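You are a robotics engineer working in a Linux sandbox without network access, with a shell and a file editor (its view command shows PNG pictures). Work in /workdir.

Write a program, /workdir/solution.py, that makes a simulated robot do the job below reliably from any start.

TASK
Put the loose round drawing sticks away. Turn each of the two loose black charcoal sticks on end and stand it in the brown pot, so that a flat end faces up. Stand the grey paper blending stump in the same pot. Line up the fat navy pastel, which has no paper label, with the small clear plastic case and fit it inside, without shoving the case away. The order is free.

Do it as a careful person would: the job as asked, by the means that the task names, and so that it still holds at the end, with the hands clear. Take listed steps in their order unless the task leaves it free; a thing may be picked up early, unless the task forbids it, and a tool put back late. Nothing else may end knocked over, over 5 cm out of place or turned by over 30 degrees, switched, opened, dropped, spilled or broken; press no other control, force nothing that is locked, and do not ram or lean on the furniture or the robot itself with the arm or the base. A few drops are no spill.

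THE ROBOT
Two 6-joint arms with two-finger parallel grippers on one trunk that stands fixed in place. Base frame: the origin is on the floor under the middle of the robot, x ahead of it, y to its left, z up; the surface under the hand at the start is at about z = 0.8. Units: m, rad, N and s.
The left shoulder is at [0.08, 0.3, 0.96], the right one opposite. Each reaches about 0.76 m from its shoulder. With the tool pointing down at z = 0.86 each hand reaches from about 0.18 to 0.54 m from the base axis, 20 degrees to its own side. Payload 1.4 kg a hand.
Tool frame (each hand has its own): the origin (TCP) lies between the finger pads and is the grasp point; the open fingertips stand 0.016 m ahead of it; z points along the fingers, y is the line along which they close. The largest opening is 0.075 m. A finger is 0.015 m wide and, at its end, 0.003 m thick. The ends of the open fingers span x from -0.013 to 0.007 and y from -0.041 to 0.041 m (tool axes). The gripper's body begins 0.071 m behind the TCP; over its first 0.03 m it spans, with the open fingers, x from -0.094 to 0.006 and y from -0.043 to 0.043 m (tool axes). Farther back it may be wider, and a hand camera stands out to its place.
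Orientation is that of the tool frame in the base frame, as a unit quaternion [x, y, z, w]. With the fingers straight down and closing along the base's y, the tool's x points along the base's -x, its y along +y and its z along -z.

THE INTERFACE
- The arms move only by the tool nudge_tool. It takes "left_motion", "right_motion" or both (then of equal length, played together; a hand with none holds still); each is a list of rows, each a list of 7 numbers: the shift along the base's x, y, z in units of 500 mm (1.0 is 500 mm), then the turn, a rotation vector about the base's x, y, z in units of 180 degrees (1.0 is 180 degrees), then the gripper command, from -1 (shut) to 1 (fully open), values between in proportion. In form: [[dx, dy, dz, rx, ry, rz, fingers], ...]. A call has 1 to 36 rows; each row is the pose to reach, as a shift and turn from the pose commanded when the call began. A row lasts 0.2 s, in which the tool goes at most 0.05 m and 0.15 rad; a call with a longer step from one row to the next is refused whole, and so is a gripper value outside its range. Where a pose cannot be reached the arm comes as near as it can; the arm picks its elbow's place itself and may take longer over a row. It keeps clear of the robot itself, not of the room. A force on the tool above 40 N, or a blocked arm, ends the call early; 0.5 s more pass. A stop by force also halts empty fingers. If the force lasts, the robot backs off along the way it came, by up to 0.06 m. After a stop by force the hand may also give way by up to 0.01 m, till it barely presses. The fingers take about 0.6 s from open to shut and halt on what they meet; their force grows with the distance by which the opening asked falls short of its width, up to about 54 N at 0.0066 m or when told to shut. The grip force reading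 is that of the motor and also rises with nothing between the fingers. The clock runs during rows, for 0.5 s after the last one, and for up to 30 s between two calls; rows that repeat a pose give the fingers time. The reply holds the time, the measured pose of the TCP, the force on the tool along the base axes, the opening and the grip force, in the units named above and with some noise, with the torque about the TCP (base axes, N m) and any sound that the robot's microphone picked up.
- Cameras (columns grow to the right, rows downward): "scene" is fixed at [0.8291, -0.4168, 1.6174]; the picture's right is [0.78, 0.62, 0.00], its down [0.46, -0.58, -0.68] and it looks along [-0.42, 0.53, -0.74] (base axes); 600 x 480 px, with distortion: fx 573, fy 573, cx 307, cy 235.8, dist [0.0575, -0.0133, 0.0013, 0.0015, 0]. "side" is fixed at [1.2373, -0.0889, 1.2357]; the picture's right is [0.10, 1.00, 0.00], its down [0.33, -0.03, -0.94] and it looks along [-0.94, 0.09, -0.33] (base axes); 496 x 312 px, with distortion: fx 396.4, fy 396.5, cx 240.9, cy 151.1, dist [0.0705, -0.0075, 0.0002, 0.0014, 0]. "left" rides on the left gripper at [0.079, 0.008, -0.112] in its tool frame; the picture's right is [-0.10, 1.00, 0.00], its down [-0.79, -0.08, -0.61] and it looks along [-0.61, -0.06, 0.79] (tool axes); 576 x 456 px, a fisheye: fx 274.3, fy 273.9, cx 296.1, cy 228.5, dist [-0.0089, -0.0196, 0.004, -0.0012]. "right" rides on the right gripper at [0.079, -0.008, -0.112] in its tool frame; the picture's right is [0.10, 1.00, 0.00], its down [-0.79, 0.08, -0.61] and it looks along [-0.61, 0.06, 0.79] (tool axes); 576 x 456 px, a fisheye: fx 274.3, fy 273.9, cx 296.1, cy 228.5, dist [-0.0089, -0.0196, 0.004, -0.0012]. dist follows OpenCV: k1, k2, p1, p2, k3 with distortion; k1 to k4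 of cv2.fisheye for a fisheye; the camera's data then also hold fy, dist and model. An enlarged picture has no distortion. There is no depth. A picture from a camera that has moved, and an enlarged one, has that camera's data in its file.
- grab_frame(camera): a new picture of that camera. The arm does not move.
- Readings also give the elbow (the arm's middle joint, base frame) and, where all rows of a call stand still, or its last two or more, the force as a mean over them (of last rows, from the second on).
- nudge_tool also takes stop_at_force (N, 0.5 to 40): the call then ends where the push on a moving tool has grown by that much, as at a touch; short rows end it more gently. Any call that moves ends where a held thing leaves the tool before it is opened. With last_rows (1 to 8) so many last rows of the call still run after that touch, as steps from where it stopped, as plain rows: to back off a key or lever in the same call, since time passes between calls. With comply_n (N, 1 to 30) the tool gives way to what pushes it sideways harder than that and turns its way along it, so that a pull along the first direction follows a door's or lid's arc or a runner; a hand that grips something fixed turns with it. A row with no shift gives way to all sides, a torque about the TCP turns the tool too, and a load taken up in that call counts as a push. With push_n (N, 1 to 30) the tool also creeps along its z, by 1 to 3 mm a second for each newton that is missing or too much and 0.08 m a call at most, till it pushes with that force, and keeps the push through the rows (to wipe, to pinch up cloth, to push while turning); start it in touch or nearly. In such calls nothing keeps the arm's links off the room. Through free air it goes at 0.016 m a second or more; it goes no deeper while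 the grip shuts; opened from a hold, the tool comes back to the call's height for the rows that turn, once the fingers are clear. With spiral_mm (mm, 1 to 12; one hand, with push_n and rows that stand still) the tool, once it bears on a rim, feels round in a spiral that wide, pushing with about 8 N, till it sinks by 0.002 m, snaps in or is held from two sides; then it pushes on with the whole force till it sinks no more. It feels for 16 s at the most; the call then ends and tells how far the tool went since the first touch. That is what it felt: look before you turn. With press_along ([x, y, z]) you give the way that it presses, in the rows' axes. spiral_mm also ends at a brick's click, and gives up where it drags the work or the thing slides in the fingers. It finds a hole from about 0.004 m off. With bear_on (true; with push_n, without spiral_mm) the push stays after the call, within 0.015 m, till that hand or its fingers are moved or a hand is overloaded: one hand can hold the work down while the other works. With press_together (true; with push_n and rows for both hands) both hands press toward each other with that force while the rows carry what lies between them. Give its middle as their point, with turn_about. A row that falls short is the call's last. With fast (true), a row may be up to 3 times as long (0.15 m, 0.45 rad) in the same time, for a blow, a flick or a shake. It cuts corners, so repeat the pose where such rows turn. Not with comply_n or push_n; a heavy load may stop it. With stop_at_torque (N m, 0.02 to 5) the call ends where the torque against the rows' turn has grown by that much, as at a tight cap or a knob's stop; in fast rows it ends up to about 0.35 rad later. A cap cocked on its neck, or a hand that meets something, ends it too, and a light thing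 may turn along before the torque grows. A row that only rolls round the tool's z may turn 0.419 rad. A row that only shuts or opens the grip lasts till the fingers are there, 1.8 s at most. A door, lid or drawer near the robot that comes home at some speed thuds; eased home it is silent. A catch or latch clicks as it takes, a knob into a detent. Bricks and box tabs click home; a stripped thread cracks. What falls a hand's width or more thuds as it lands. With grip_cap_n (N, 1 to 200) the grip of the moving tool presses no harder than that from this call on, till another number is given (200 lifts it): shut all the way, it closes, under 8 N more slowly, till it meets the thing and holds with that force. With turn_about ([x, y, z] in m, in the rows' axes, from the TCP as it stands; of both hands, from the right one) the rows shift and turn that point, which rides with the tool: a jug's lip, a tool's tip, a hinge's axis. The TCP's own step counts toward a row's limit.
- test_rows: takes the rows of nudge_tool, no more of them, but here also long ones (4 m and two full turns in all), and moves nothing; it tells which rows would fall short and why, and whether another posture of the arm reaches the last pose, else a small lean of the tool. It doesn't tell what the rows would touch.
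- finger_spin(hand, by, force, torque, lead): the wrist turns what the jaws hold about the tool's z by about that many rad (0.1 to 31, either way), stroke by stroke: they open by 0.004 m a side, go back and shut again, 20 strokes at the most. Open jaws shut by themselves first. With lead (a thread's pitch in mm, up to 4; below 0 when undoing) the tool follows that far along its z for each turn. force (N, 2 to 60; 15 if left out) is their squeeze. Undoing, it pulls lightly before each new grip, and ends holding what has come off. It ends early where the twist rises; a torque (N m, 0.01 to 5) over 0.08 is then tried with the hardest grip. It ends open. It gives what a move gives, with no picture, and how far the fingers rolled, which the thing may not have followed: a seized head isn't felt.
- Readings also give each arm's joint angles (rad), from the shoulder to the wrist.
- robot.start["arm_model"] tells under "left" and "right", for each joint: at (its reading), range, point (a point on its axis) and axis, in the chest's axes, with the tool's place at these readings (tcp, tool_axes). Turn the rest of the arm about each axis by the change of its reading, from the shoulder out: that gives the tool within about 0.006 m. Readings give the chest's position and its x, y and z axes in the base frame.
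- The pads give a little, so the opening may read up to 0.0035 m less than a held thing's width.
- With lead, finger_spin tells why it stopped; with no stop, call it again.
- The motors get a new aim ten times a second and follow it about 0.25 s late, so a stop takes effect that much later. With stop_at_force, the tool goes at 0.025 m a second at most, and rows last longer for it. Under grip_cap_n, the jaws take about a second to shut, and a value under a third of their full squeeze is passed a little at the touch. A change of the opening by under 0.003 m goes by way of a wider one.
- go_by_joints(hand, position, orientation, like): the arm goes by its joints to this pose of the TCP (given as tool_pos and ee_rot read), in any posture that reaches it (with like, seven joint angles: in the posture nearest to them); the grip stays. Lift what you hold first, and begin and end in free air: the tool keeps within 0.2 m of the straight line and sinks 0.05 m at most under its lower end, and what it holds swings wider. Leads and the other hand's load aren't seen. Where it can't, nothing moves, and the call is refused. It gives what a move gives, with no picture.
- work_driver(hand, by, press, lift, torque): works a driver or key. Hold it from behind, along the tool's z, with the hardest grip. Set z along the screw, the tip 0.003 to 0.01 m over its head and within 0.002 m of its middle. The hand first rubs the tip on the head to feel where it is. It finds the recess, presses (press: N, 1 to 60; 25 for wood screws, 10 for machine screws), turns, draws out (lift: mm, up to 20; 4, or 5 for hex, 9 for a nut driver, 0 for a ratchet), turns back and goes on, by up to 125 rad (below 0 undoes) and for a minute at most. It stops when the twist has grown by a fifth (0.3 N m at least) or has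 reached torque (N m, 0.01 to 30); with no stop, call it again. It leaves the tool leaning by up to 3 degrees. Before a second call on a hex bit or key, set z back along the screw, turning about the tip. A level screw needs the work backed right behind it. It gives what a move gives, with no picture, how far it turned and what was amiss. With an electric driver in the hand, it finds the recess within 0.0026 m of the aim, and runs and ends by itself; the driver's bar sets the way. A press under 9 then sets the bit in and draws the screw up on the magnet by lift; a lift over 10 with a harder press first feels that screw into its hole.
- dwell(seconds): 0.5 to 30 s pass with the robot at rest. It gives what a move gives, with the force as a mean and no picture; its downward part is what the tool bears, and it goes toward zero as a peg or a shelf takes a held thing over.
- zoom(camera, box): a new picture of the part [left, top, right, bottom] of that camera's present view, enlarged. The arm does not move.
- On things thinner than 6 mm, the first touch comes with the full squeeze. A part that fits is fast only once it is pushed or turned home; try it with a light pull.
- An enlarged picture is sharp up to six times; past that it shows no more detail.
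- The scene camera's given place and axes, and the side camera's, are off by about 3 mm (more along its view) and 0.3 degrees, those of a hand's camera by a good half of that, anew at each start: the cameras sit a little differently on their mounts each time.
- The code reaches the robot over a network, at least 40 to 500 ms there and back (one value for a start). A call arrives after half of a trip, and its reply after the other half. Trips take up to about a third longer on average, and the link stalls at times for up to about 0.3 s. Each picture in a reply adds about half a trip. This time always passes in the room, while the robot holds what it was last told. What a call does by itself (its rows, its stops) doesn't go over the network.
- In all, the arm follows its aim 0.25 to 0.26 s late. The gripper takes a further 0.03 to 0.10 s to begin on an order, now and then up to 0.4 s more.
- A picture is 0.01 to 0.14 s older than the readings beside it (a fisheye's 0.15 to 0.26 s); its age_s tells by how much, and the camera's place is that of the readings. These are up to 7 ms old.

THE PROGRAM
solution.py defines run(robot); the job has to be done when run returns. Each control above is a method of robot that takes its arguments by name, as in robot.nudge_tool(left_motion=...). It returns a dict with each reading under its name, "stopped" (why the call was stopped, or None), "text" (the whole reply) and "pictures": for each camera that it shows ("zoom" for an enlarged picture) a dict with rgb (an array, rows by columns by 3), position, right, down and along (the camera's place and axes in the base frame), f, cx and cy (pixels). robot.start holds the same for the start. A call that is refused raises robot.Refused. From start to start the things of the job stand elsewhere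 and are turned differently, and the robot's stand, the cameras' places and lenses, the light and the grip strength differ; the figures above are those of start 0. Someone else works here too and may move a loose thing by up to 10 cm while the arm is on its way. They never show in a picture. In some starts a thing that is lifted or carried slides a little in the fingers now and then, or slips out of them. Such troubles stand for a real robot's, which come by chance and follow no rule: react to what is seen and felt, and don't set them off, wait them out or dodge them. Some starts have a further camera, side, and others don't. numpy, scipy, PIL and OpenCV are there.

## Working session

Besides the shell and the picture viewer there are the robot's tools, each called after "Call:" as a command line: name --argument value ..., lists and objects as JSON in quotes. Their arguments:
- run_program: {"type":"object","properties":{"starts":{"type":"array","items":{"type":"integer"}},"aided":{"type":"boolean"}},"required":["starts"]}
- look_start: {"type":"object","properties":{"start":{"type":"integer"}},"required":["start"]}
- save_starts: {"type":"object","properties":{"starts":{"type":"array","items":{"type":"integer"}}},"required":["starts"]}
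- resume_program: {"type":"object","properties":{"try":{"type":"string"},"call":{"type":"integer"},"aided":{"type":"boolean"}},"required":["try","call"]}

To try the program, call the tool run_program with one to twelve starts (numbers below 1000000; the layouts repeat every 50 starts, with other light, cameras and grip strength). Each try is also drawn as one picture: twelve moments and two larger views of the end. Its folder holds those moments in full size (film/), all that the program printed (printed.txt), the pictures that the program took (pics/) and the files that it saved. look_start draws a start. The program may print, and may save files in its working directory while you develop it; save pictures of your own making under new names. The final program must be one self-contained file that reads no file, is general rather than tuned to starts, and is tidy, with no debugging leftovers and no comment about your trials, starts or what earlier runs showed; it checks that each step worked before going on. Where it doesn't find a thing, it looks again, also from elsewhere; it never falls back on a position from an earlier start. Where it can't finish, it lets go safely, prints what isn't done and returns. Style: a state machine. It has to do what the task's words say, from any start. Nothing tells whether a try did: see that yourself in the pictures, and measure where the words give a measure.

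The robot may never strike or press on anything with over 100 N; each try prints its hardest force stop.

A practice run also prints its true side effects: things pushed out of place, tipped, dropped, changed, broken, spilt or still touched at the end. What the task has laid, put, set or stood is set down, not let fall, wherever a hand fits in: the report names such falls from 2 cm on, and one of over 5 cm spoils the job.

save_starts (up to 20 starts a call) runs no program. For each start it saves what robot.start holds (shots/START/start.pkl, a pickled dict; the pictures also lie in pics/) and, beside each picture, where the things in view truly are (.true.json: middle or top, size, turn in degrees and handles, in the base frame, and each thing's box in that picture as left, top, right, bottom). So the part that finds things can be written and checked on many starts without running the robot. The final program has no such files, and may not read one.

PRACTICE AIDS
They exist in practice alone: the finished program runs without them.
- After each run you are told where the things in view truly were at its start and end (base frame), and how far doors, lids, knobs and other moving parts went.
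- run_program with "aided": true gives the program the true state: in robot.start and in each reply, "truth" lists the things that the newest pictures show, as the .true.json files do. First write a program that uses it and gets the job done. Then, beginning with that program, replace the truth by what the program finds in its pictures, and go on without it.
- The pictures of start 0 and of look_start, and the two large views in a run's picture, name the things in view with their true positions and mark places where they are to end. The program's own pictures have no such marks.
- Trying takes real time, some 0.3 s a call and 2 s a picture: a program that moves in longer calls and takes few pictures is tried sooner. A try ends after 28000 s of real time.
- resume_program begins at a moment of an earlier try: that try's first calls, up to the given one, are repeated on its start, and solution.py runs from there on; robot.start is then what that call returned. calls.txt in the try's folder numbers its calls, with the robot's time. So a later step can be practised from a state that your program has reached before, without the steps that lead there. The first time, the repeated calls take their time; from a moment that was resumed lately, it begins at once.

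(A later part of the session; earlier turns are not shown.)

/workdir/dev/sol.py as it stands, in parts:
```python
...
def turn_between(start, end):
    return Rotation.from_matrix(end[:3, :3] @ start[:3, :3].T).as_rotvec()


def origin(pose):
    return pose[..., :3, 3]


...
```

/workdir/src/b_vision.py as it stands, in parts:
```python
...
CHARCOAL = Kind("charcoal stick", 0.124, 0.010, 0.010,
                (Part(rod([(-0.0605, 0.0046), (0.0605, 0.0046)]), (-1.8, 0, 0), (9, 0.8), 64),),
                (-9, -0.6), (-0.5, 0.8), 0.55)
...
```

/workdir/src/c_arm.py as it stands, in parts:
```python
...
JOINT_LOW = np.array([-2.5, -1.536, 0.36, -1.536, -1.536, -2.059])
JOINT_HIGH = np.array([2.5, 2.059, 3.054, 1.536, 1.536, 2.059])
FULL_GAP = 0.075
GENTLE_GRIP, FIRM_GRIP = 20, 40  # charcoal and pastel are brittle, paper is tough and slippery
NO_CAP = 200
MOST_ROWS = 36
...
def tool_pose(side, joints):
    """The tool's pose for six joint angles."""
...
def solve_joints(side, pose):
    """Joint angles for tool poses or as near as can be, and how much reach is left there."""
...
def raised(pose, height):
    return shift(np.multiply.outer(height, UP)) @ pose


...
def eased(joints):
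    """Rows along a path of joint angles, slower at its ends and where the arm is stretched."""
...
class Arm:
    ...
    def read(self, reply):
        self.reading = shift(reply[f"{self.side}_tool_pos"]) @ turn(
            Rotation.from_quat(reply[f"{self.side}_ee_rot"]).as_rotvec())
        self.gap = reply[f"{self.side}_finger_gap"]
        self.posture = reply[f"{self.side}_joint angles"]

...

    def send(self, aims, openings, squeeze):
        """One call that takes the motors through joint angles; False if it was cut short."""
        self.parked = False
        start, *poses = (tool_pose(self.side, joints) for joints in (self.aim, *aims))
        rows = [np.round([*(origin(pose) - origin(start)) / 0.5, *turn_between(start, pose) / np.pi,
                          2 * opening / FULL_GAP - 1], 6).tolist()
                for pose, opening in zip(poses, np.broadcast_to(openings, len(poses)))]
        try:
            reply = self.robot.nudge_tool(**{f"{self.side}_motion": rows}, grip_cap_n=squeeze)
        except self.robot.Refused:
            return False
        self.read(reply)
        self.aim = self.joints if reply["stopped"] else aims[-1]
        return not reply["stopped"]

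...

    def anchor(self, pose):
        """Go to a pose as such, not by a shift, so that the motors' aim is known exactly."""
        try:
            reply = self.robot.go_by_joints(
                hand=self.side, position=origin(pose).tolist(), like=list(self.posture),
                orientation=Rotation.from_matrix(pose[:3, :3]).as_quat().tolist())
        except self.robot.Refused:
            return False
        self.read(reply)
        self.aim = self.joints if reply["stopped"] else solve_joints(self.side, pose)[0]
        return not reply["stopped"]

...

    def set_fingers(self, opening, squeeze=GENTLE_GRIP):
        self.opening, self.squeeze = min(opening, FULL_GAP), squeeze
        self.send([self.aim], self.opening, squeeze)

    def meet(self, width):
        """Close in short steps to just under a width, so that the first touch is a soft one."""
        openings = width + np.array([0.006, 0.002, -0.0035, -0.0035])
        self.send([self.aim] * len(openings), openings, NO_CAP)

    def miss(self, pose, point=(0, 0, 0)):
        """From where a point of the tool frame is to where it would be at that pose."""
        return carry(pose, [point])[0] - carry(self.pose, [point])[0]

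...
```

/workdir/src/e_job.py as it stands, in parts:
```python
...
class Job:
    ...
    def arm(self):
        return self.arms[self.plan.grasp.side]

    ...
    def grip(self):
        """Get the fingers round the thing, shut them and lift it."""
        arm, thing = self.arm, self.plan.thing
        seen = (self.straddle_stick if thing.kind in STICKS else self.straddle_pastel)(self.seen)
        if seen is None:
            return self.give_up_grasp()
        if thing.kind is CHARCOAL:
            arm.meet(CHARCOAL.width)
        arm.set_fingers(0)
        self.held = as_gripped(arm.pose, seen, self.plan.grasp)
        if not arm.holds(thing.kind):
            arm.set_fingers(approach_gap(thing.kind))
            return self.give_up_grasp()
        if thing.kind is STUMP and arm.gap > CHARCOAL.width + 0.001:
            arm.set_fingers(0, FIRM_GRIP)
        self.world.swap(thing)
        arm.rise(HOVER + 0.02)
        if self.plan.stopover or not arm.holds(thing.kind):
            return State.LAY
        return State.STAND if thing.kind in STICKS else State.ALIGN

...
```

```bash
cd /workdir && python - <<'E'
p='src/c_arm.py'; s=open(p).read()
old=s[s.index('    def send('):s.index('    def anchor(self, pose):')]
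new='''    def send(self, aims):
        """One call that takes the motors through joint angles; False if it was cut short."""
        self.parked = False
        start, *poses = (tool_pose(self.side, joints) for joints in (self.aim, *aims))
        rows = [np.round([*(origin(pose) - origin(start)) / 0.5, *turn_between(start, pose) / np.pi,
                          2 * self.opening / FULL_GAP - 1], 6).tolist() for pose in poses]
        try:
            reply = self.robot.nudge_tool(**{f"{self.side}_motion": rows}, grip_cap_n=self.squeeze)
        except self.robot.Refused:
            return False
        self.read(reply)
        self.aim = self.joints if reply["stopped"] else aims[-1]
        return not reply["stopped"]

    def play(self, path, rest=1):
        """Go through these poses; False if the move was cut short."""
        aims = solve_joints(self.side, raised(path, self.misread))[0] + self.aim - self.joints
        aims = eased(np.vstack([self.aim, np.clip(aims, JOINT_LOW, JOINT_HIGH)]))
        aims = np.vstack([aims] + [aims[-1]] * rest)
        return all(map(self.send, np.split(aims, range(MOST_ROWS, len(aims), MOST_ROWS))))

'''
s=s.replace(old,new)
old=s[s.index('    def set_fingers('):s.index('    def miss(')]
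new='''    def set_fingers(self, opening, squeeze=GENTLE_GRIP):
        self.opening, self.squeeze = min(opening, FULL_GAP), squeeze
        self.send([self.aim])

'''
s=s.replace(old,new)
open(p,'w').write(s)
p='src/e_job.py'; s=open(p).read()
s=s.replace("""        if thing.kind is CHARCOAL:
            arm.meet(CHARCOAL.width)
""","""        if thing.kind is CHARCOAL:  # fingers that shut from farther off may overshoot and crush it
            arm.set_fingers(CHARCOAL.width + 0.001, NO_CAP)
""")
open(p,'w').write(s)
E
cat > dev/o1.py <<'E'
import re,glob,sys,numpy as np
rows=[]
for run in sorted(glob.glob('/workdir/runs/0*')):
    if int(run.split('/')[-1][:3]) not in (12,13,14,18,19,20,22,32,38): continue
    try: L=open(run+'/log.txt').read().split('\n')
    except OSError: continue
    st=side=None; o={'l':[],'r':[]}
    for l in L:
        if re.match('[A-Z]+ #',l): st=l.split()[0]
        m=re.match(r'  swing #\d+ (\w)',l)
        if m: side=m.group(1)
        m=re.match(r'  near #\d+ (\w\w) (-?\d+),(-?\d+),(\d+) y(-?\d+) .*T\[\w\w (-?\d+),(-?\d+),(\d+) y(-?\d+)',l)
        if m and st=='APPROACH':
            v=list(map(int,m.groups()[1:])); d=np.array(v[:2])-v[4:6]
            if np.linalg.norm(d)<60: o[side].append((*d,(v[3]-v[7]+90)%180-90))
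    for s in o:
        if o[s]: a=np.array(o[s]); rows.append((np.linalg.norm(np.median(a[:,:2],0)),run.split('/')[-1],s,a.tolist()[:5]))
rows.sort(reverse=True)
for r in rows[:16]: print('%.0f'%r[0],*r[1:])
print(len(rows),np.round(np.percentile([r[0] for r in rows],[25,50,75,90,95,99])))
E
python dev/o1.py; sed -n 140,392p src/b_vision.py
```

```text
20 038_start320 r [[14, 29, -3], [12, 26, -3], [12, 23, -3], [14, 22, -2], [13, 19, -2]]
18 013_start39 r [[1, -18, -1], [2, -19, -2], [-1, -8, -1]]
16 018_start8 r [[2, 16, 1], [5, 16, 1], [2, 7, 2]]
16 038_start302 r [[3, 14, 1], [-5, 19, 1], [0, 16, 0]]
16 014_start8 r [[2, 16, 1], [5, 15, 1], [6, 10, 1]]
16 038_start314 l [[-2, -14, 1], [8, -17, 1]]
14 020_start42 l [[-2, -14, -3]]
14 020_start48 r [[3, 13, -1], [-1, 15, 0]]
14 012_start14 l [[-1, -13, 1], [5, -12, 1], [11, -17, 1]]
14 018_start14 l [[-1, -13, 1], [5, -14, 1]]
14 018_start39 r [[-2, -8, -1], [2, -19, -1]]
14 014_start39 r [[-2, -8, -1], [2, -19, -1]]
13 032_start108 r [[-3, 15, 2], [0, 10, 1]]
12 022_start142 l [[-3, -12, -3]]
12 022_start108 r [[-3, 14, 1], [0, 10, 1]]
12 012_start21 l [[-3, -11, -1], [-4, -9, -1], [-6, -13, -1]]
175 [ 3.  6.  8. 12. 14. 17.]
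        picture = self.picture
        x, y, z = np.moveaxis((np.asarray(points) - self.eye) @ self.axes.T, -1, 0)
        k = picture.get("dist")
        if self.rides:
            r = np.maximum(np.hypot(x, y), 1e-9)
            t = np.minimum(np.arctan2(r, z), 1.6)
            gain = t * (1 + k[0] * t**2 + k[1] * t**4 + k[2] * t**6 + k[3] * t**8) / r
            x, y = x * gain, y * gain
        else:
            z = np.maximum(z, 1e-3)
            x, y = np.clip(x / z, -1.5, 1.5), np.clip(y / z, -1.5, 1.5)
            if k is not None:
                r2 = x * x + y * y
                gain = 1 + k[0] * r2 + k[1] * r2**2 + k[4] * r2**3
                x, y = (x * gain + 2 * k[2] * x * y + k[3] * (r2 + 2 * x * x),
                        y * gain + k[2] * (r2 + 2 * y * y) + 2 * k[3] * x * y)
        return np.stack([picture["cx"] + picture["f"] * x,
                         picture["cy"] + picture.get("fy", picture["f"]) * y], -1)

    def sample(self, points):
        """Colours at a two-dimensional array of points; NaN where they aren't shown."""
        return cv2.remap(self.colours, self.pixels(points).astype(np.float32), None,
                         cv2.INTER_LINEAR, borderValue=(np.nan,) * 4)

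    def hide(self, points, margin=5):
        """Blank out the convex body with these corner points."""
        hull = cv2.convexHull(np.int32(np.round(self.pixels(points))))
        mask = cv2.fillConvexPoly(np.zeros(self.colours.shape[:2], np.uint8), hull, 1)
        self.colours[cv2.dilate(mask, np.ones((2 * margin + 1,) * 2, np.uint8)) > 0] = np.nan

    def grain(self, point):
        """The size of a pixel at that point."""
        return np.linalg.norm(point - self.eye) / self.picture["f"]

    def sight_axes(self, point):
        """Two directions across the line of sight to a point, and that line."""
        ray = (point - self.eye) / np.linalg.norm(point - self.eye)
        across = self.axes[0] - ray * (self.axes[0] @ ray)
        across /= np.linalg.norm(across)
        return np.array([across, np.cross(ray, across), ray])


def outlines(view, kind, pose, plane=None):
    """The edges that a thing shows, as (part, points, outward normals), cast onto a plane
    through its middle. Corners get more than their share of points, so that ends count."""
    plane = view.sight_axes(origin(pose)) if plane is None else plane
    depth = (origin(pose) - view.eye) @ plane[2]

    def cast(points):
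        rays = (carry(pose, points) - view.eye) @ plane.T
        return rays[:, :2] * depth / rays[:, 2:]

    found = []
    for part in kind.parts:
        flat = cast(part.points)
        hull = flat[cv2.convexHull(np.float32(flat * 1000), returnPoints=False)[:, 0]]
        edges = np.roll(hull, -1, 0) - hull
        lengths = np.linalg.norm(edges, axis=1) + 1e-9
        normals = np.column_stack([edges[:, 1], -edges[:, 0]]) / lengths[:, None]
        shares = lengths * np.abs((hull - hull.mean(0)) @ normals.T).max(0)**0.55 + 1e-12
        ends = np.cumsum(shares)
        marks = (np.arange(part.probes) + 0.5) / part.probes * ends[-1]
        edge = np.searchsorted(ends, marks)
        spots = hull[edge] + edges[edge] * (1 - (ends[edge] - marks) / shares[edge])[:, None]
        found.append((part, spots, normals[edge]))
    for part in STUMP_TIPS if kind is STUMP else ():
        facing = part.points[:, 1:] @ ((view.eye - origin(pose)) @ pose[:3, 1:3])
        seam = part.points[np.argsort(-facing)[:part.probes]]
        inward = cast(0.98 * seam) - cast(seam)
        found.append((part, cast(seam), inward / np.linalg.norm(inward, axis=1, keepdims=True)))
    return [(part, view.eye + depth * plane[2] + spots @ plane[:2], normals @ plane[:2])
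            for part, spots, normals in found]


def evidence(view, silhouettes, width):
    """For each part and each point of its silhouette, how clearly the colour steps there."""
    offsets = width * np.array([-1, -2, 1, 2])[:, None, None]
    steps = []
    for part, spots, normals in silhouettes:
        colours = view.sample(spots + offsets * normals)
        steps.append(part.step(colours[:2], colours[2:], view.dim).mean(0))
    return steps


def agreement(view, kind, pose, width):
    steps = evidence(view, outlines(view, kind, pose), width)
    return np.nan_to_num(np.concatenate(steps), nan=0.3).mean()


def interior(kind, spots, normals):
    """Points that lie well inside a silhouette."""
    middle = spots.mean(0)
    inside = spots - normals * kind.width * np.array([0.2, 0.35])[:, None, None]
    return middle + (inside - middle) * (0.75 if kind is STUMP else 1)


def sureness(view, kind, pose):
    """How well the picture bears a thing out: by its edge all round, and by its colour."""
    silhouettes = outlines(view, kind, pose)
    _, spots, normals = silhouettes[0]
    inside = view.sample(interior(kind, spots, normals))
    around = view.sample(spots + normals * np.array([0.004, 0.008])[:, None, None])
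    inside, around = inside[np.isfinite(inside[..., 0])], around[around[..., 0] > view.dim]
    if min(len(inside), len(around)) < 0.5 * len(spots):
        return 0.0
    width = max(0.001, kind.width / 30, 0.7 * view.grain(origin(pose)))
    steps = [np.nan_to_num(step, nan=0.3) for step in evidence(view, silhouettes, width)]
    facing = normals @ np.cross(pose[:3, 0], view.sight_axes(origin(pose))[2])
    stretches = [steps[0][facing >= 0], steps[0][facing < 0], *steps[1:]]
    if kind is STUMP and view.rides:  # from a hand, one tip is often in the shade or cut off
        stretches[2:] = [np.concatenate(steps[1:])]
    edge = min(np.concatenate(steps).mean(), min(s.mean() for s in stretches) + 0.2)
    return float(edge * kind.suits(inside - np.median(around, 0)).mean())


def lies_free(view, thing):
    """Is there the same ground on all sides of a stick, unlike at the edge of a tray?"""
    if thing.kind not in STICKS:
        return True
    _, spots, normals = outlines(view, thing.kind, thing.pose)[0]
    ring = view.sample(spots + normals * np.array([0.008, 0.014])[:, None, None])
    ring = ring[np.isfinite(ring[..., 0])]
    if len(ring) < len(spots) / 2:
        return False
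    ground = np.median(ring[ring[:, 0] >= np.median(ring[:, 0])], 0)
    return (np.abs(ring - ground) < (0.8, 0.2)).all(-1).mean() > 0.62


def climb(score, start, stride):
    """Pattern search for the highest score, with strides that halve twice."""
    best, top = start, score(start)
    for size in (stride, stride / 2, stride / 4):
        for _ in range(12):
            before = top
            for step in np.concatenate([np.eye(len(start)), -np.eye(len(start))]) * size:
                value = score(best + step)
                if value > top:
                    best, top = best + step, value
            if top == before:
                break
    return best


def fit(view, guess, shifts, turns=(), pivot=None):
    """Slide a thing's silhouette onto the picture, shifting it along the given
    directions and turning it about the given axes."""
    kind = guess.kind
    pivot = guess.middle if pivot is None else pivot
    shifts = np.reshape(shifts, (-1, 3))
    turns = np.reshape(turns, (-1, 3)) * 2 / kind.length

    def posed(amounts):
        return (shift(amounts[:len(shifts)] @ shifts)
                @ turn(amounts[len(shifts):] @ turns, pivot) @ guess.pose)

    fine = max(0.0007, kind.width / 60, 0.8 * view.grain(guess.middle))
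    amounts = np.zeros(len(shifts) + len(turns))
    for width, stride in ((max(fine, 0.0015), 0.003), (fine, 0.001)):
        amounts = climb(lambda a: agreement(view, kind, posed(a), width) - 20 * a @ a,
                        amounts, stride)
    return Thing(kind, posed(amounts), sureness(view, kind, posed(amounts)))


def fit_lying(view, guess, ranged=False):
    """Fit a thing on the table. If ranged, its apparent size also tells how far off it is."""
    shifts = [guess.pose[:3, 0], guess.pose[:3, 1]]
    if ranged:
        shifts.append(2 * view.sight_axes(guess.middle)[2])
    return fit(view, guess, shifts, [] if guess.kind is POT else [UP])


def level_grid(centre, reach, cell, level):
    xs, ys = (np.arange(-r, r, cell) + c for c, r in zip(centre, reach))
    x, y = np.meshgrid(xs, ys, indexing="ij")
    return np.dstack([x, y, np.full_like(x, level)])


def contrast_map(colours, radius):
    """By how much each cell of a grid differs from the prevailing colour round it."""
    usual = np.ma.median(np.ma.masked_invalid(colours.reshape(-1, 2)), 0).filled(0)
    levels = np.uint8(np.clip(np.nan_to_num(colours - usual) * 60 + 128, 0, 255))
    medians = [cv2.medianBlur(layer, 2 * radius + 1) for layer in cv2.split(levels)]
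    return colours - usual - (np.dstack(medians) - 128.0) / 60


def rough_places(view, kind, centre, reach, count):
    """The best matches of a kind's silhouette over all places and headings in a window."""
    cell, pad, directions = 0.002, 60, 16
    grid = level_grid(centre, np.add(reach, pad * cell), cell, TABLE + kind.height / 2)
    colours = view.sample(grid)
    slack = np.ones((5, 5) if kind.height > 0.025 else (3, 3), np.uint8)
    edges = {}
    for k in range(directions):
        dx, dy, _ = 1.4 * heading(2 * np.pi * k / directions)
        inner, outer = (cv2.warpAffine(colours, np.float32([[1, 0, s * dy], [0, 1, s * dx]]),
                                       colours.shape[1::-1]) for s in (1, -1))
        for part in kind.parts + (STUMP_TIPS if kind is STUMP else ()):
            step = np.nan_to_num(part.step(inner, outer, view.dim), nan=0.15)
            edges[part, k] = (step + cv2.dilate(step, slack)) / 2
    unlike = np.float32(~kind.suits(contrast_map(colours, 30)) & np.isfinite(colours[..., 0]))
    places = grid[pad:-pad, pad:-pad]
    rows, columns = places.shape[:2]

    def shifted(layer, spot):
        i, j = (pad + min(max(round((s - c) / cell), -pad), pad)
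                for s, c in zip(spot[:2].tolist(), centre))
        return layer[i:i + rows, j:j + columns]

    best, best_yaw = np.full((rows, columns), -np.inf), np.zeros((rows, columns))
    for yaw in [0.0] if kind is POT else np.arange(0, np.pi, 0.008 / kind.length):
        total = np.zeros((rows, columns), np.float32)
        silhouettes = outlines(view, kind, Thing.on_table(kind, centre, yaw).pose, np.eye(3))
        for part, spots, normals in silhouettes:
            facing = np.round(np.arctan2(normals[:, 1], normals[:, 0]) / (2 * np.pi) * directions)
            for spot, k in zip(spots, facing.astype(int) % directions):
                total += shifted(edges[part, k], spot)
        for spot in interior(kind, *silhouettes[0][1:])[1]:
            total -= shifted(unlike, spot)
        best_yaw[total > best] = yaw
        best = np.maximum(best, total)
    guesses = []
    while len(guesses) < count and best.max() > -np.inf:
        i, j = np.unravel_index(np.argmax(best), best.shape)
        guesses.append(Thing.on_table(kind, places[i, j], best_yaw[i, j]))
        near = np.linalg.norm(places - places[i, j], axis=-1) < max(reach) / 6
        best[near & (guesses[-1].distance_to(places) < 0.004)] = -np.inf
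    return guesses


def surest(things, least_score):
    """The things that score high enough, the surest first and each only once."""
    kept = []
    for thing in sorted(things, key=lambda t: -t.score):
        if thing.score >= least_score and not any(t.coincides(thing) for t in kept):
            kept.append(thing)
    return kept


def find(view, kind, centre, reach, count=8, leniency=0.0):
    """Things of one kind whose middles lie within reach of centre, the surest first."""
    fits = [fit_lying(view, guess) for guess in rough_places(view, kind, centre[:2], reach, count)]
    return surest(fits, kind.least_score - leniency)


def table_edge(view):
    """The x of the table's near edge, where most of a line along y turns darker."""
    grid = level_grid((0.3, 0), (0.17, 0.4), 0.002, TABLE)
    light = view.sample(grid)[..., 0]
    change = light[4:] - light[:-4]
    shares = (change > 0.12).sum(1) / np.maximum(np.isfinite(change).sum(1), 50)
    return grid[np.flatnonzero(shares > 0.5).max(initial=0), 0, 0]
```

```bash
cd /workdir; wc -l src/*.py; cat src/e_job.py
```

```text
   75 src/a_head.py
  392 src/b_vision.py
  300 src/c_arm.py
  258 src/d_plan.py
  512 src/e_job.py
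 1537 total
# ------------------------------------------------------------------ measuring

def search_window(kind, edge):
    """Centre and reach of the part of the table where such a thing can be."""
    if kind is POT:
        return np.array([0.68, 0.03]), (0.24, 0.32)
    return np.array([(edge + 0.74) / 2, 0.02]), ((0.74 - edge) / 2, 0.385)


def near(view, expected, reach, margin=0.0):
    """The thing that best matches an expected one, with its ends in the same order.
    Its score has to pass the least one of its kind by the margin."""
    def unlikeness(thing):
        return (np.linalg.norm(thing.middle - expected.middle) / 0.1
                + abs(line_angle(thing.yaw - expected.yaw)) - 2 * thing.score)

    kind = expected.kind
    fits = [fit_lying(view, guess, ranged=True)
            for guess in rough_places(view, kind, expected.middle[:2], (reach, reach), 5)]
    seen = min((thing for thing in fits if thing.score >= kind.least_score + margin
                and abs(thing.middle[2] - expected.middle[2]) < 0.035 and lies_free(view, thing)),
               key=unlikeness, default=None)
    if seen and np.cos(seen.yaw - expected.yaw) < 0:
        seen.pose = seen.pose @ turn(np.pi * UP)
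    return seen


def refit_stick(view, pose, guess):
    """Fit a held stick, whose weight may have swung it about the fingertips or drawn it out."""
    kind, axis, y = guess.kind, guess.pose[:3, 0], pose[:3, 1]
    pinch = carry(pose, [STICK_PINCH])[0]
    slides = ([turn(-y * swing * DEGREE, pinch) for swing in range(4, 42, 2)]
              + [shift(axis * way) for way in np.arange(0.006, 0.02, 0.002)])
    skews = [shift(y * aside) @ turn(pose[:3, 2] * skew * DEGREE, pinch)
             for aside, skew in product((-0.0015, 0, 0.0015), (-1.5, 0, 1.5))]
    start = max((skew @ slide @ guess.pose for slide, skew in product(slides, skews)),
                key=lambda moved: agreement(view, kind, moved, 0.0012))
    still = fit(view, guess, [axis, y], [y, np.cross(axis, y)], origin(pose))
    slid = fit(view, Thing(kind, start), [y], [np.cross(start[:3, 0], y)], pinch)
    for stick in (still, slid):
        stick.score = agreement(view, kind, stick.pose, 0.001)
    return slid if slid.score > max(still.score + 0.06, 0.55) else still


def follow_held(view, pose, held):
    """A held thing's pose in the tool frame, after whatever it has slid."""
    guess = Thing(held.kind, pose @ held.pose)
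    if held.kind is PASTEL:
        across, down, ray = view.sight_axes(guess.middle)
        seen = fit(View(view.picture, view.eye), guess, [across, down, 2 * ray], [pose[:3, 2]])
    else:
        seen = refit_stick(view, pose, guess)
    if seen.score < held.kind.least_score - 0.05:
        seen = guess
    view.hide(seen.surface, margin=3)
    return Thing(held.kind, np.linalg.inv(pose) @ seen.pose, seen.score)


def sight_pot(view, expected):
    """The pot from close by: where it is, and how it seems to lean; None if it isn't there.
    The camera may point amiss, but its distance from the pot is known well."""
    def brown_share(pose):
        inside = view.sample(interior(POT, *outlines(view, POT, pose)[0][1:]))
        return np.mean(~(inside[..., 1] > usual - 0.2))

    def merit(pot):
        farther = np.linalg.norm(pot.middle - view.eye) - np.linalg.norm(expected.middle - view.eye)
        return agreement(view, POT, pot.pose, 0.0012) - 2 * abs(farther)

    usual = np.nanmedian(view.colours[..., 1])
    across, down, ray = view.sight_axes(expected.middle)
    steps, fits = np.arange(-0.048, 0.049, 0.006), []
    for depth in (-0.015, 0.01):
        guesses = sorted((shift(a * across + b * down + depth * ray) @ expected.pose
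                          for a, b in product(steps, steps)),
                         key=lambda pose: -agreement(view, POT, pose, 0.003))
        fits += [fit(view, Thing(POT, pose), [across, down, 2 * ray], 0.7 * np.eye(3)[:2],
                     origin(pose) + UP * POT.height / 2)
                 for pose in [pose for pose in guesses[:20] if brown_share(pose) > 0.62][:3]]
    return max((pot for pot in fits if pot.score >= POT.least_score), key=merit, default=None)


def sight_case(view, expected):
    """The case from close by, with the tilt that it seems to have; None if it isn't there.
    Nearer fits are favoured, since the inner faces of its walls outline a case farther off."""
    def merit(case):
        return agreement(view, CASE, case.pose, 0.001) - 2 * np.linalg.norm(case.middle - view.eye)

    fits = []
    for case in filter(None, (expected, near(view, expected, 0.035))):
        along, across = case.pose[:3, :2].T
        ray = view.sight_axes(case.middle)[2]
        fits += [fit(view, Thing(CASE, shift(depth * ray + way * along) @ case.pose),
                     [along, across, 2 * ray], [UP, across])
                 for depth, way in ((0, 0), (-0.01, -0.004), (-0.01, 0.004))]
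    return max((case for case in fits if case.score >= CASE.least_score), key=merit, default=None)


def pot_mouth(view, pot):
    """Colours on a patch that covers the pot's mouth and what stands out of it."""
    return view.sample(level_grid(pot.middle[:2], (0.06, 0.06), 0.001, TABLE + POT.height + 0.01))


def has_gained(before, after):
    """Does one patch show something as wide as a stick that the other lacks?"""
    change = np.nan_to_num(after - before)
    changed = (np.abs(change - np.median(change, (0, 1))) > (0.3, 0.2)).any(-1)
    return cv2.morphologyEx(np.uint8(changed), cv2.MORPH_OPEN, np.ones((4, 4))).sum() > 60


def lies_in(pastel, case):
    along, across, _ = (pastel.middle - case.middle) @ case.pose[:3, :3]
    return (abs(along) < 0.036 and abs(across) < 0.008
            and abs(line_angle(pastel.yaw - case.yaw)) < 12 * DEGREE)


# ----------------------------------------------------------- the state machine

class State(Enum):
    SURVEY = auto()
    CHOOSE = auto()
    APPROACH = auto()
    GRIP = auto()
    STAND = auto()
    ALIGN = auto()
    INSERT = auto()
    RELOCATE = auto()
    LAY = auto()
    FINISH = auto()
    END = auto()


class Job:
    """Each state is a method that does one step, checks it and returns the next state."""
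    MOST_FETCHES = 20
    ORDER = {CHARCOAL: 0, STUMP: 4, PASTEL: 6}

    def __init__(self, robot):
        self.robot = robot
        self.arms = {side: Arm(robot, side) for side in SHOULDERS}
        self.world = self.plan = self.held = None
        self.seen = None  # what the hand is making for, as its camera last showed it
        self.stowing = None  # how the hand holds the pastel once that lies in the case
        self.stood = []  # kinds of the sticks seen to stand in the pot
        self.released = None  # kind of a stick let go in the pot and not yet seen there
        self.mouth = None  # the pot's mouth at the last survey
        self.boxed = False
        self.mirages = []  # things that the hand's camera did not bear out
        self.setbacks = []
        self.fetches = self.retries = 0

    @property
    def arm(self):
        return self.arms[self.plan.grasp.side]

    def wanted(self):
        """How many things of each kind should be in sight on the table."""
        return {POT: 1, PASTEL: int(not self.boxed), CASE: int(not self.boxed),
                CHARCOAL: 2 - self.stood.count(CHARCOAL), STUMP: 1 - self.stood.count(STUMP)}

    def grab(self, camera):
        return View(self.robot.grab_frame(camera=camera)["pictures"][camera])

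    def enlarge(self, scene, points):
        """An enlarged scene picture round some points."""
        pixels = scene.pixels(points)
        size = np.array(scene.colours.shape[1::-1])
        half = size / 2 * np.clip(1.3 * (np.ptp(pixels, axis=0) / size).max(), 0.25, 1)
        centre = np.clip((pixels.min(0) + pixels.max(0)) / 2, half, size - half)
        frame = [int(edge) for edge in (*(centre - half), *(centre + half))]
        return View(self.robot.zoom(camera="scene", box=frame)["pictures"]["zoom"])

    def spot(self, scene, kind, edge, count, hidden=()):
        """Things of one kind in the scene picture; doubtful ones are checked in an enlargement.
        More than the count are only believed if they are plain to see."""
        things, plain = [], kind.least_score + 0.2
        for guess in find(scene, kind, *search_window(kind, edge), leniency=0.15)[:count + 3]:
            surplus = sum(thing.score > plain for thing in things) >= count
            if surplus and guess.score < plain:
                break
            if guess.score < 0.8 or surplus:
                close = self.enlarge(scene, guess.surface)
                for thing in hidden:
                    close.hide(thing.surface)
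                guess = max(find(close, kind, guess.middle, (0.012, 0.012), 2, leniency=1),
                            key=lambda thing: thing.score)
            if self.is_credible(scene, guess, things):
                things.append(guess)
        things.sort(key=lambda thing: 0.2 * self.doubts(thing) - thing.score)
        return things[:count] + [thing for thing in things[count:]
                                 if thing.score > plain and not self.doubts(thing)]

    def doubts(self, thing):
        """How often the hand's camera has looked for this thing in vain."""
        return sum(other.kind is thing.kind and other.coincides(thing) for other in self.mirages)

    def is_credible(self, view, thing, known, margin=0.0):
        return (thing.score >= thing.kind.least_score + margin + 0.08 * self.doubts(thing)
                and lies_free(view, thing)
                and not any(other.kind is thing.kind and other.distance_to(thing.middle) < 0.003
                            for other in known))

    def other_views(self, scene):
        """Further pictures of the table, from ever farther afield."""
        for centre in product((0.38, 0.62), (-0.25, 0.0, 0.25)):
            patch = level_grid(centre, (0.14, 0.14), 0.0699, TABLE)
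            yield self.enlarge(scene, patch.reshape(-1, 3))
        if "side" in self.robot.start["pictures"]:
            yield self.grab("side")
        for arm in self.arms.values():
            sign = np.sign(SHOULDERS[arm.side][1])
            for x, y in ((0.33, 0.25), (0.33, 0.08), (0.46, 0.12)):
                arm.swing(shift([x, sign * y, 0.97]) @ tool_axes(np.pi - sign * 0.5, -0.35),
                          self.world)
                yield arm.look()
            arm.park(self.world)

    def survey(self):
        """Clear the view, see what the last step did, and find what is left."""
        for arm in self.arms.values():
            arm.park(self.world)
        scene = self.grab("scene")
        edge = table_edge(scene)
        things = self.spot(scene, POT, edge, 1)[:1]
        if things:
            mouth = pot_mouth(self.enlarge(scene, things[0].surface), things[0])
            if self.released and (self.mouth is None or has_gained(self.mouth, mouth)):
                self.stood.append(self.released)
            self.mouth = mouth
        elif self.released:
            self.stood.append(self.released)
        self.released = None
        for kind in STICKS:
            things += self.spot(scene, kind, edge, self.wanted()[kind])
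        pastels = self.spot(scene, PASTEL, edge, 1)[:1]
        for pastel in pastels:
            scene.hide(pastel.surface, margin=1)
        things += pastels + self.spot(scene, CASE, edge, 1, pastels)[:1]
        self.world = World(scene, edge, things, self.setbacks)
        self.search(scene)
        pastel, case = self.world.one(PASTEL), self.world.one(CASE)
        if pastel and case:
            self.boxed = lies_in(pastel, case)
        return State.CHOOSE

    def search(self, scene):
        """Look again, also from elsewhere, for things that the scene picture didn't show."""
        def missing():
            return [kind for kind, count in self.wanted().items()
                    if sum(thing.kind is kind for thing in self.world.things) < count]

        for view in self.other_views(scene) if missing() else ():
            for kind in missing():
                for thing in find(view, kind, *search_window(kind, self.world.edge)):
                    if kind in missing() and self.is_credible(view, thing, self.world.things, 0.12):
                        self.world.swap(None, thing)
            if not missing():
                break

    def loose(self):
        return [thing for thing in self.world.things
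                if thing.kind in STICKS or thing.kind is PASTEL and not self.boxed]

    def choose(self):
        """Take up the thing that is easiest to stow next."""
        world = self.world
        plans = [best_plan(world, thing, len(self.stood)) for thing in self.loose()
                 if world.one(POT if thing.kind in STICKS else CASE)]
        plans = [plan for plan in plans if plan]
        if not plans or self.fetches >= self.MOST_FETCHES:
            return State.FINISH
        self.plan = min(plans, key=lambda plan: plan.cost + self.ORDER[plan.thing.kind]
                        + 20 * (self.wanted()[plan.thing.kind] < 1))
        self.fetches += 1
        self.retries = 0
        return State.APPROACH

    def note_setback(self):
        self.setbacks.append((self.plan.grasp.side, self.plan.grasp.pose(self.plan.thing)))

    def give_up_grasp(self):
        self.note_setback()
        return State.SURVEY

    def approach(self):
        """Bring the open hand over the thing, and see whether it lies as planned."""
        arm, world, thing = self.arm, self.world, self.plan.thing
        for other in self.arms.values():
            if other is not arm:
                other.park(world)
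        arm.opening = approach_gap(thing.kind)
        if not arm.swing(raised(self.plan.grasp.pose(thing), HOVER), world):
            return self.give_up_grasp()
        self.seen = seen = near(arm.look(), thing, 0.06, margin=0.055)
        if seen is None:
            self.mirages.append(thing)
            return self.give_up_grasp()
        if (np.linalg.norm((seen.middle - thing.middle)[:2]) > 0.035
                or abs(line_angle(seen.yaw - thing.yaw)) > 15 * DEGREE):
            world.swap(thing, seen.laid_flat())
            return State.CHOOSE
        return State.GRIP

    def straddle_stick(self, seen):
        """Set the fingertips on the table on both sides of a stick; returns it as seen then."""
        arm, grasp = self.arm, self.plan.grasp
        for _ in range(3):
            if not arm.touch_table(grasp.reachable_pose(seen.laid_flat())):
                return None
            seen = near(arm.look(), seen.laid_flat(), 0.025, margin=-0.1)  # in the hand's shade
            if seen is None:
                return None
            pose = grasp.reachable_pose(seen.laid_flat())
            if (np.linalg.norm(arm.miss(pose, STICK_PINCH)[:2]) < 0.005
                    and abs(turn_between(arm.pose, pose)[2]) < 6 * DEGREE):
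                break
        return seen.laid_flat()

    def straddle_pastel(self, seen):
        """Steer the fingertips to the pastel's ends by eye; returns it as seen then."""
        arm, grasp = self.arm, self.plan.grasp
        for _ in range(4):
            if not arm.settle(grasp.reachable_pose(seen), 0.0012, PASTEL_PINCH):
                return None
            view = arm.look()
            tracked = fit_lying(view, seen, ranged=True)  # quick, as the arm sags while it waits
            seen = tracked if tracked.score > 0.75 else near(view, seen, 0.025)
            if seen is None:
                return None
            miss = arm.miss(grasp.reachable_pose(seen), PASTEL_PINCH) @ arm.pose[:3, :3]
            if (np.abs(miss) < (0.002, 0.004, 0.002)).all():
                break
        return seen

    def grip(self):
        """Get the fingers round the thing, shut them and lift it."""
        arm, thing = self.arm, self.plan.thing
        seen = (self.straddle_stick if thing.kind in STICKS else self.straddle_pastel)(self.seen)
        if seen is None:
            return self.give_up_grasp()
        if thing.kind is CHARCOAL:  # fingers that shut from farther off may overshoot and crush it
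            arm.set_fingers(CHARCOAL.width + 0.001, NO_CAP)
        arm.set_fingers(0)
        self.held = as_gripped(arm.pose, seen, self.plan.grasp)
        if not arm.holds(thing.kind):
            arm.set_fingers(approach_gap(thing.kind))
            return self.give_up_grasp()
        if thing.kind is STUMP and arm.gap > CHARCOAL.width + 0.001:
            arm.set_fingers(0, FIRM_GRIP)
        self.world.swap(thing)
        arm.rise(HOVER + 0.02)
        if self.plan.stopover or not arm.holds(thing.kind):
            return State.LAY
        return State.STAND if thing.kind in STICKS else State.ALIGN

    def stand(self):
        """Turn the held stick on end, lower it into the pot and let go of it there."""
        arm, world, kind, slot = self.arm, self.world, self.held.kind, len(self.stood)
        self.held = follow_held(arm.look(), arm.pose, self.held)
        poses = pot_poses(world, arm.side, self.held, world.one(POT), slot, margin=0.0)
        if poses is None:
            self.note_setback()
            return State.LAY
        arm.misread = 0.0
        if not arm.swing(poses[0], world, self.held):
            return State.LAY
        arm.play([arm.pose], rest=5)  # a long arm sways for a while
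        if not arm.holds(kind):
            return State.LAY
        view = arm.look()
        self.held = follow_held(view, arm.pose, self.held)
        pot = sight_pot(view, world.one(POT))
        if pot is None:
            return State.RELOCATE
        levelling = turn(np.cross(pot.pose[:3, 2], UP), origin(arm.pose))
        askew = np.linalg.inv(arm.pose) @ levelling @ arm.pose
        pot = Thing(POT, levelling @ pot.pose)
        stick = Thing(kind, askew @ self.held.pose)
        poses = (pot_poses(world, arm.side, stick, pot, slot, margin=0.003)
                 or pot_poses(world, arm.side, stick, pot, slot, margin=-0.003))
        if poses is None:
            self.note_setback()
            return State.LAY
        lookout, entry, seated, _ = poses
        if not (arm.go(raised(entry, 0.035), pace=0.015) and arm.go(entry, pace=0.008)):
            return State.LAY
        left = arm.lower(seated, foot_of(stick))
        if 0.012 < left < POT.height - 0.02 and arm.holds(kind):
            arm.wiggle(0.008 * arm.pose[:3, 1], 0.004)
            left = arm.lower(seated, foot_of(stick))
        if left > 0.025 and arm.holds(kind):
            arm.go(raised(entry, 0.045), raised(lookout, 0.04))
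            return State.RELOCATE
        arm.set_fingers(approach_gap(kind))
        self.released = kind
        arm.go(raised(entry, 0.01), raised(lookout, 0.01), pace=0.015)
        return State.SURVEY

    def seat(self):
        """The tool's pose at which the held pastel would lie in the case as last seen."""
        case = self.seen
        rest = case.middle + UP * (FLOOR + (PASTEL.height - CASE.height) / 2)
        pose = self.stowing.reachable_pose(case)
        skew = line_angle(case.yaw - Thing(PASTEL, pose @ self.held.pose).yaw)
        return pinned(turn(skew * UP) @ pose, self.held.middle, rest)

    def gauge(self):
        """Look at the held pastel and the case. Returns how far the pastel is from its seat:
        along the case, across it and above it; None if one of the two is gone."""
        arm = self.arm
        if not arm.holds(PASTEL):
            return None
        view = arm.look()
        self.held = follow_held(view, arm.pose, self.held)
        case = sight_case(view, self.seen)
        if case is None:
            return None
        self.seen = case
        return -arm.miss(self.seat(), self.held.middle) @ case.pose[:3, :3]

    def align(self):
        """Carry the pastel over the case and line the two up by eye."""
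        arm, world = self.arm, self.world
        self.seen, self.stowing = world.one(CASE), case_grasp(world, arm.side)
        if self.stowing is None:
            return State.LAY
        arm.swing(raised(self.seat(), CASE_DEPTH + 0.025), world, self.held)
        for _ in range(6):
            offset = self.gauge()
            if offset is None:
                return State.RELOCATE
            if ((np.abs(offset) < (0.008, 0.0012, CASE_DEPTH + 0.004)).all()
                    and abs(turn_between(arm.pose, self.seat())[2]) < 1.5 * DEGREE):
                break
            height = CASE_DEPTH + (0.006 if offset[2] > CASE_DEPTH + 0.015 else 0.0)
            arm.settle(raised(self.seat(), height), 0.001, self.held.middle)
        return State.INSERT if abs(offset[1]) < 0.003 else State.RELOCATE

    def insert(self):
        """Ease the pastel down till its lower half is in the case, and let go of it there.
        Any deeper, the tapering fingers would wedge in the case."""
        arm = self.arm
        aim = raised(self.seat(), 0.0125)
        for _ in range(2):  # sticky joints may leave it short at first
            arm.go(aim, pace=0.004)
            short = -arm.miss(aim, self.held.middle)
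            astray = abs(short @ self.seen.pose[:3, 1])
            if not 0.003 < short[2] < 0.007 or astray > 0.0025:
                break
        if not arm.holds(PASTEL):
            return State.LAY
        if (short[2] > 0.007 or astray > 0.004) and self.retries < 2:
            self.retries += 1
            arm.rise(0.025, pace=0.008)
            return State.ALIGN
        if short[2] > 0.003:
            arm.rise(short[2] / 2)
        # Fingers that open while they leave the case cannot lift it with them.
        for opening, height in ((approach_gap(CASE), 0.018), (FULL_GAP, 0.045)):
            arm.set_fingers(opening)
            arm.rise(height, pace=0.008)
        view, case = arm.look(), self.seen
        pastel = near(view, Thing(PASTEL, case.pose), 0.03)
        if pastel:
            view.hide(pastel.surface, margin=3)
            self.boxed = lies_in(pastel, near(view, case, 0.02) or case)
        return State.SURVEY

    def relocate(self):
        """The pot or the case wasn't where it should be: find it anew, with the thing in hand."""
        arm, world = self.arm, self.world
        target, state = (POT, State.STAND) if self.held.kind in STICKS else (CASE, State.ALIGN)
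        self.retries += 1
        if self.retries > 2 or not arm.holds(self.held.kind):
            return State.LAY
        arm.swing(raised(self.plan.grasp.pose(self.plan.thing), HOVER + 0.01), world, self.held)
        found = self.spot(self.grab("scene"), target, world.edge, 1)
        if not found or not arm.holds(self.held.kind):
            return State.LAY
        world.swap(world.one(target), found[0])
        return state

    def lay(self):
        """Set down what is still in the hand: at its stopover, or else where it came from."""
        arm, world, grasp = self.arm, self.world, self.plan.grasp
        kind, pose = self.held.kind, grasp.pose(self.plan.thing)
        if self.plan.stopover:
            options = grasps(world, arm.side, self.plan.stopover, [grasp.lean / DEGREE], 0)
            pose = next(option for option in options if not option.flip).pose(self.plan.stopover)
        if arm.laden:
            arm.swing(raised(pose, HOVER), world, self.held)
        if arm.laden:
            arm.touch_table(pose)
            arm.set_fingers(max(approach_gap(kind), arm.gap + 0.02))
            arm.rise(HOVER + 0.02, pace=0.01)
        return State.SURVEY

    def finish(self):
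        for arm in self.arms.values():
            arm.park(self.world)
        undone = [f"a {kind.name} is not seen to stand in the pot" for kind in STICKS
                  for _ in range(max(self.wanted()[kind],
                                     sum(thing.kind is kind for thing in self.loose())))]
        undone += ["the navy pastel is not seen to lie in its case"] * (not self.boxed)
        print("Not done: " + "; ".join(undone) if undone else "Everything is put away.")
        return State.END


def run(robot):
    job, state = Job(robot), State.SURVEY
    while state is not State.END:
        state = getattr(job, state.name.lower())()
```

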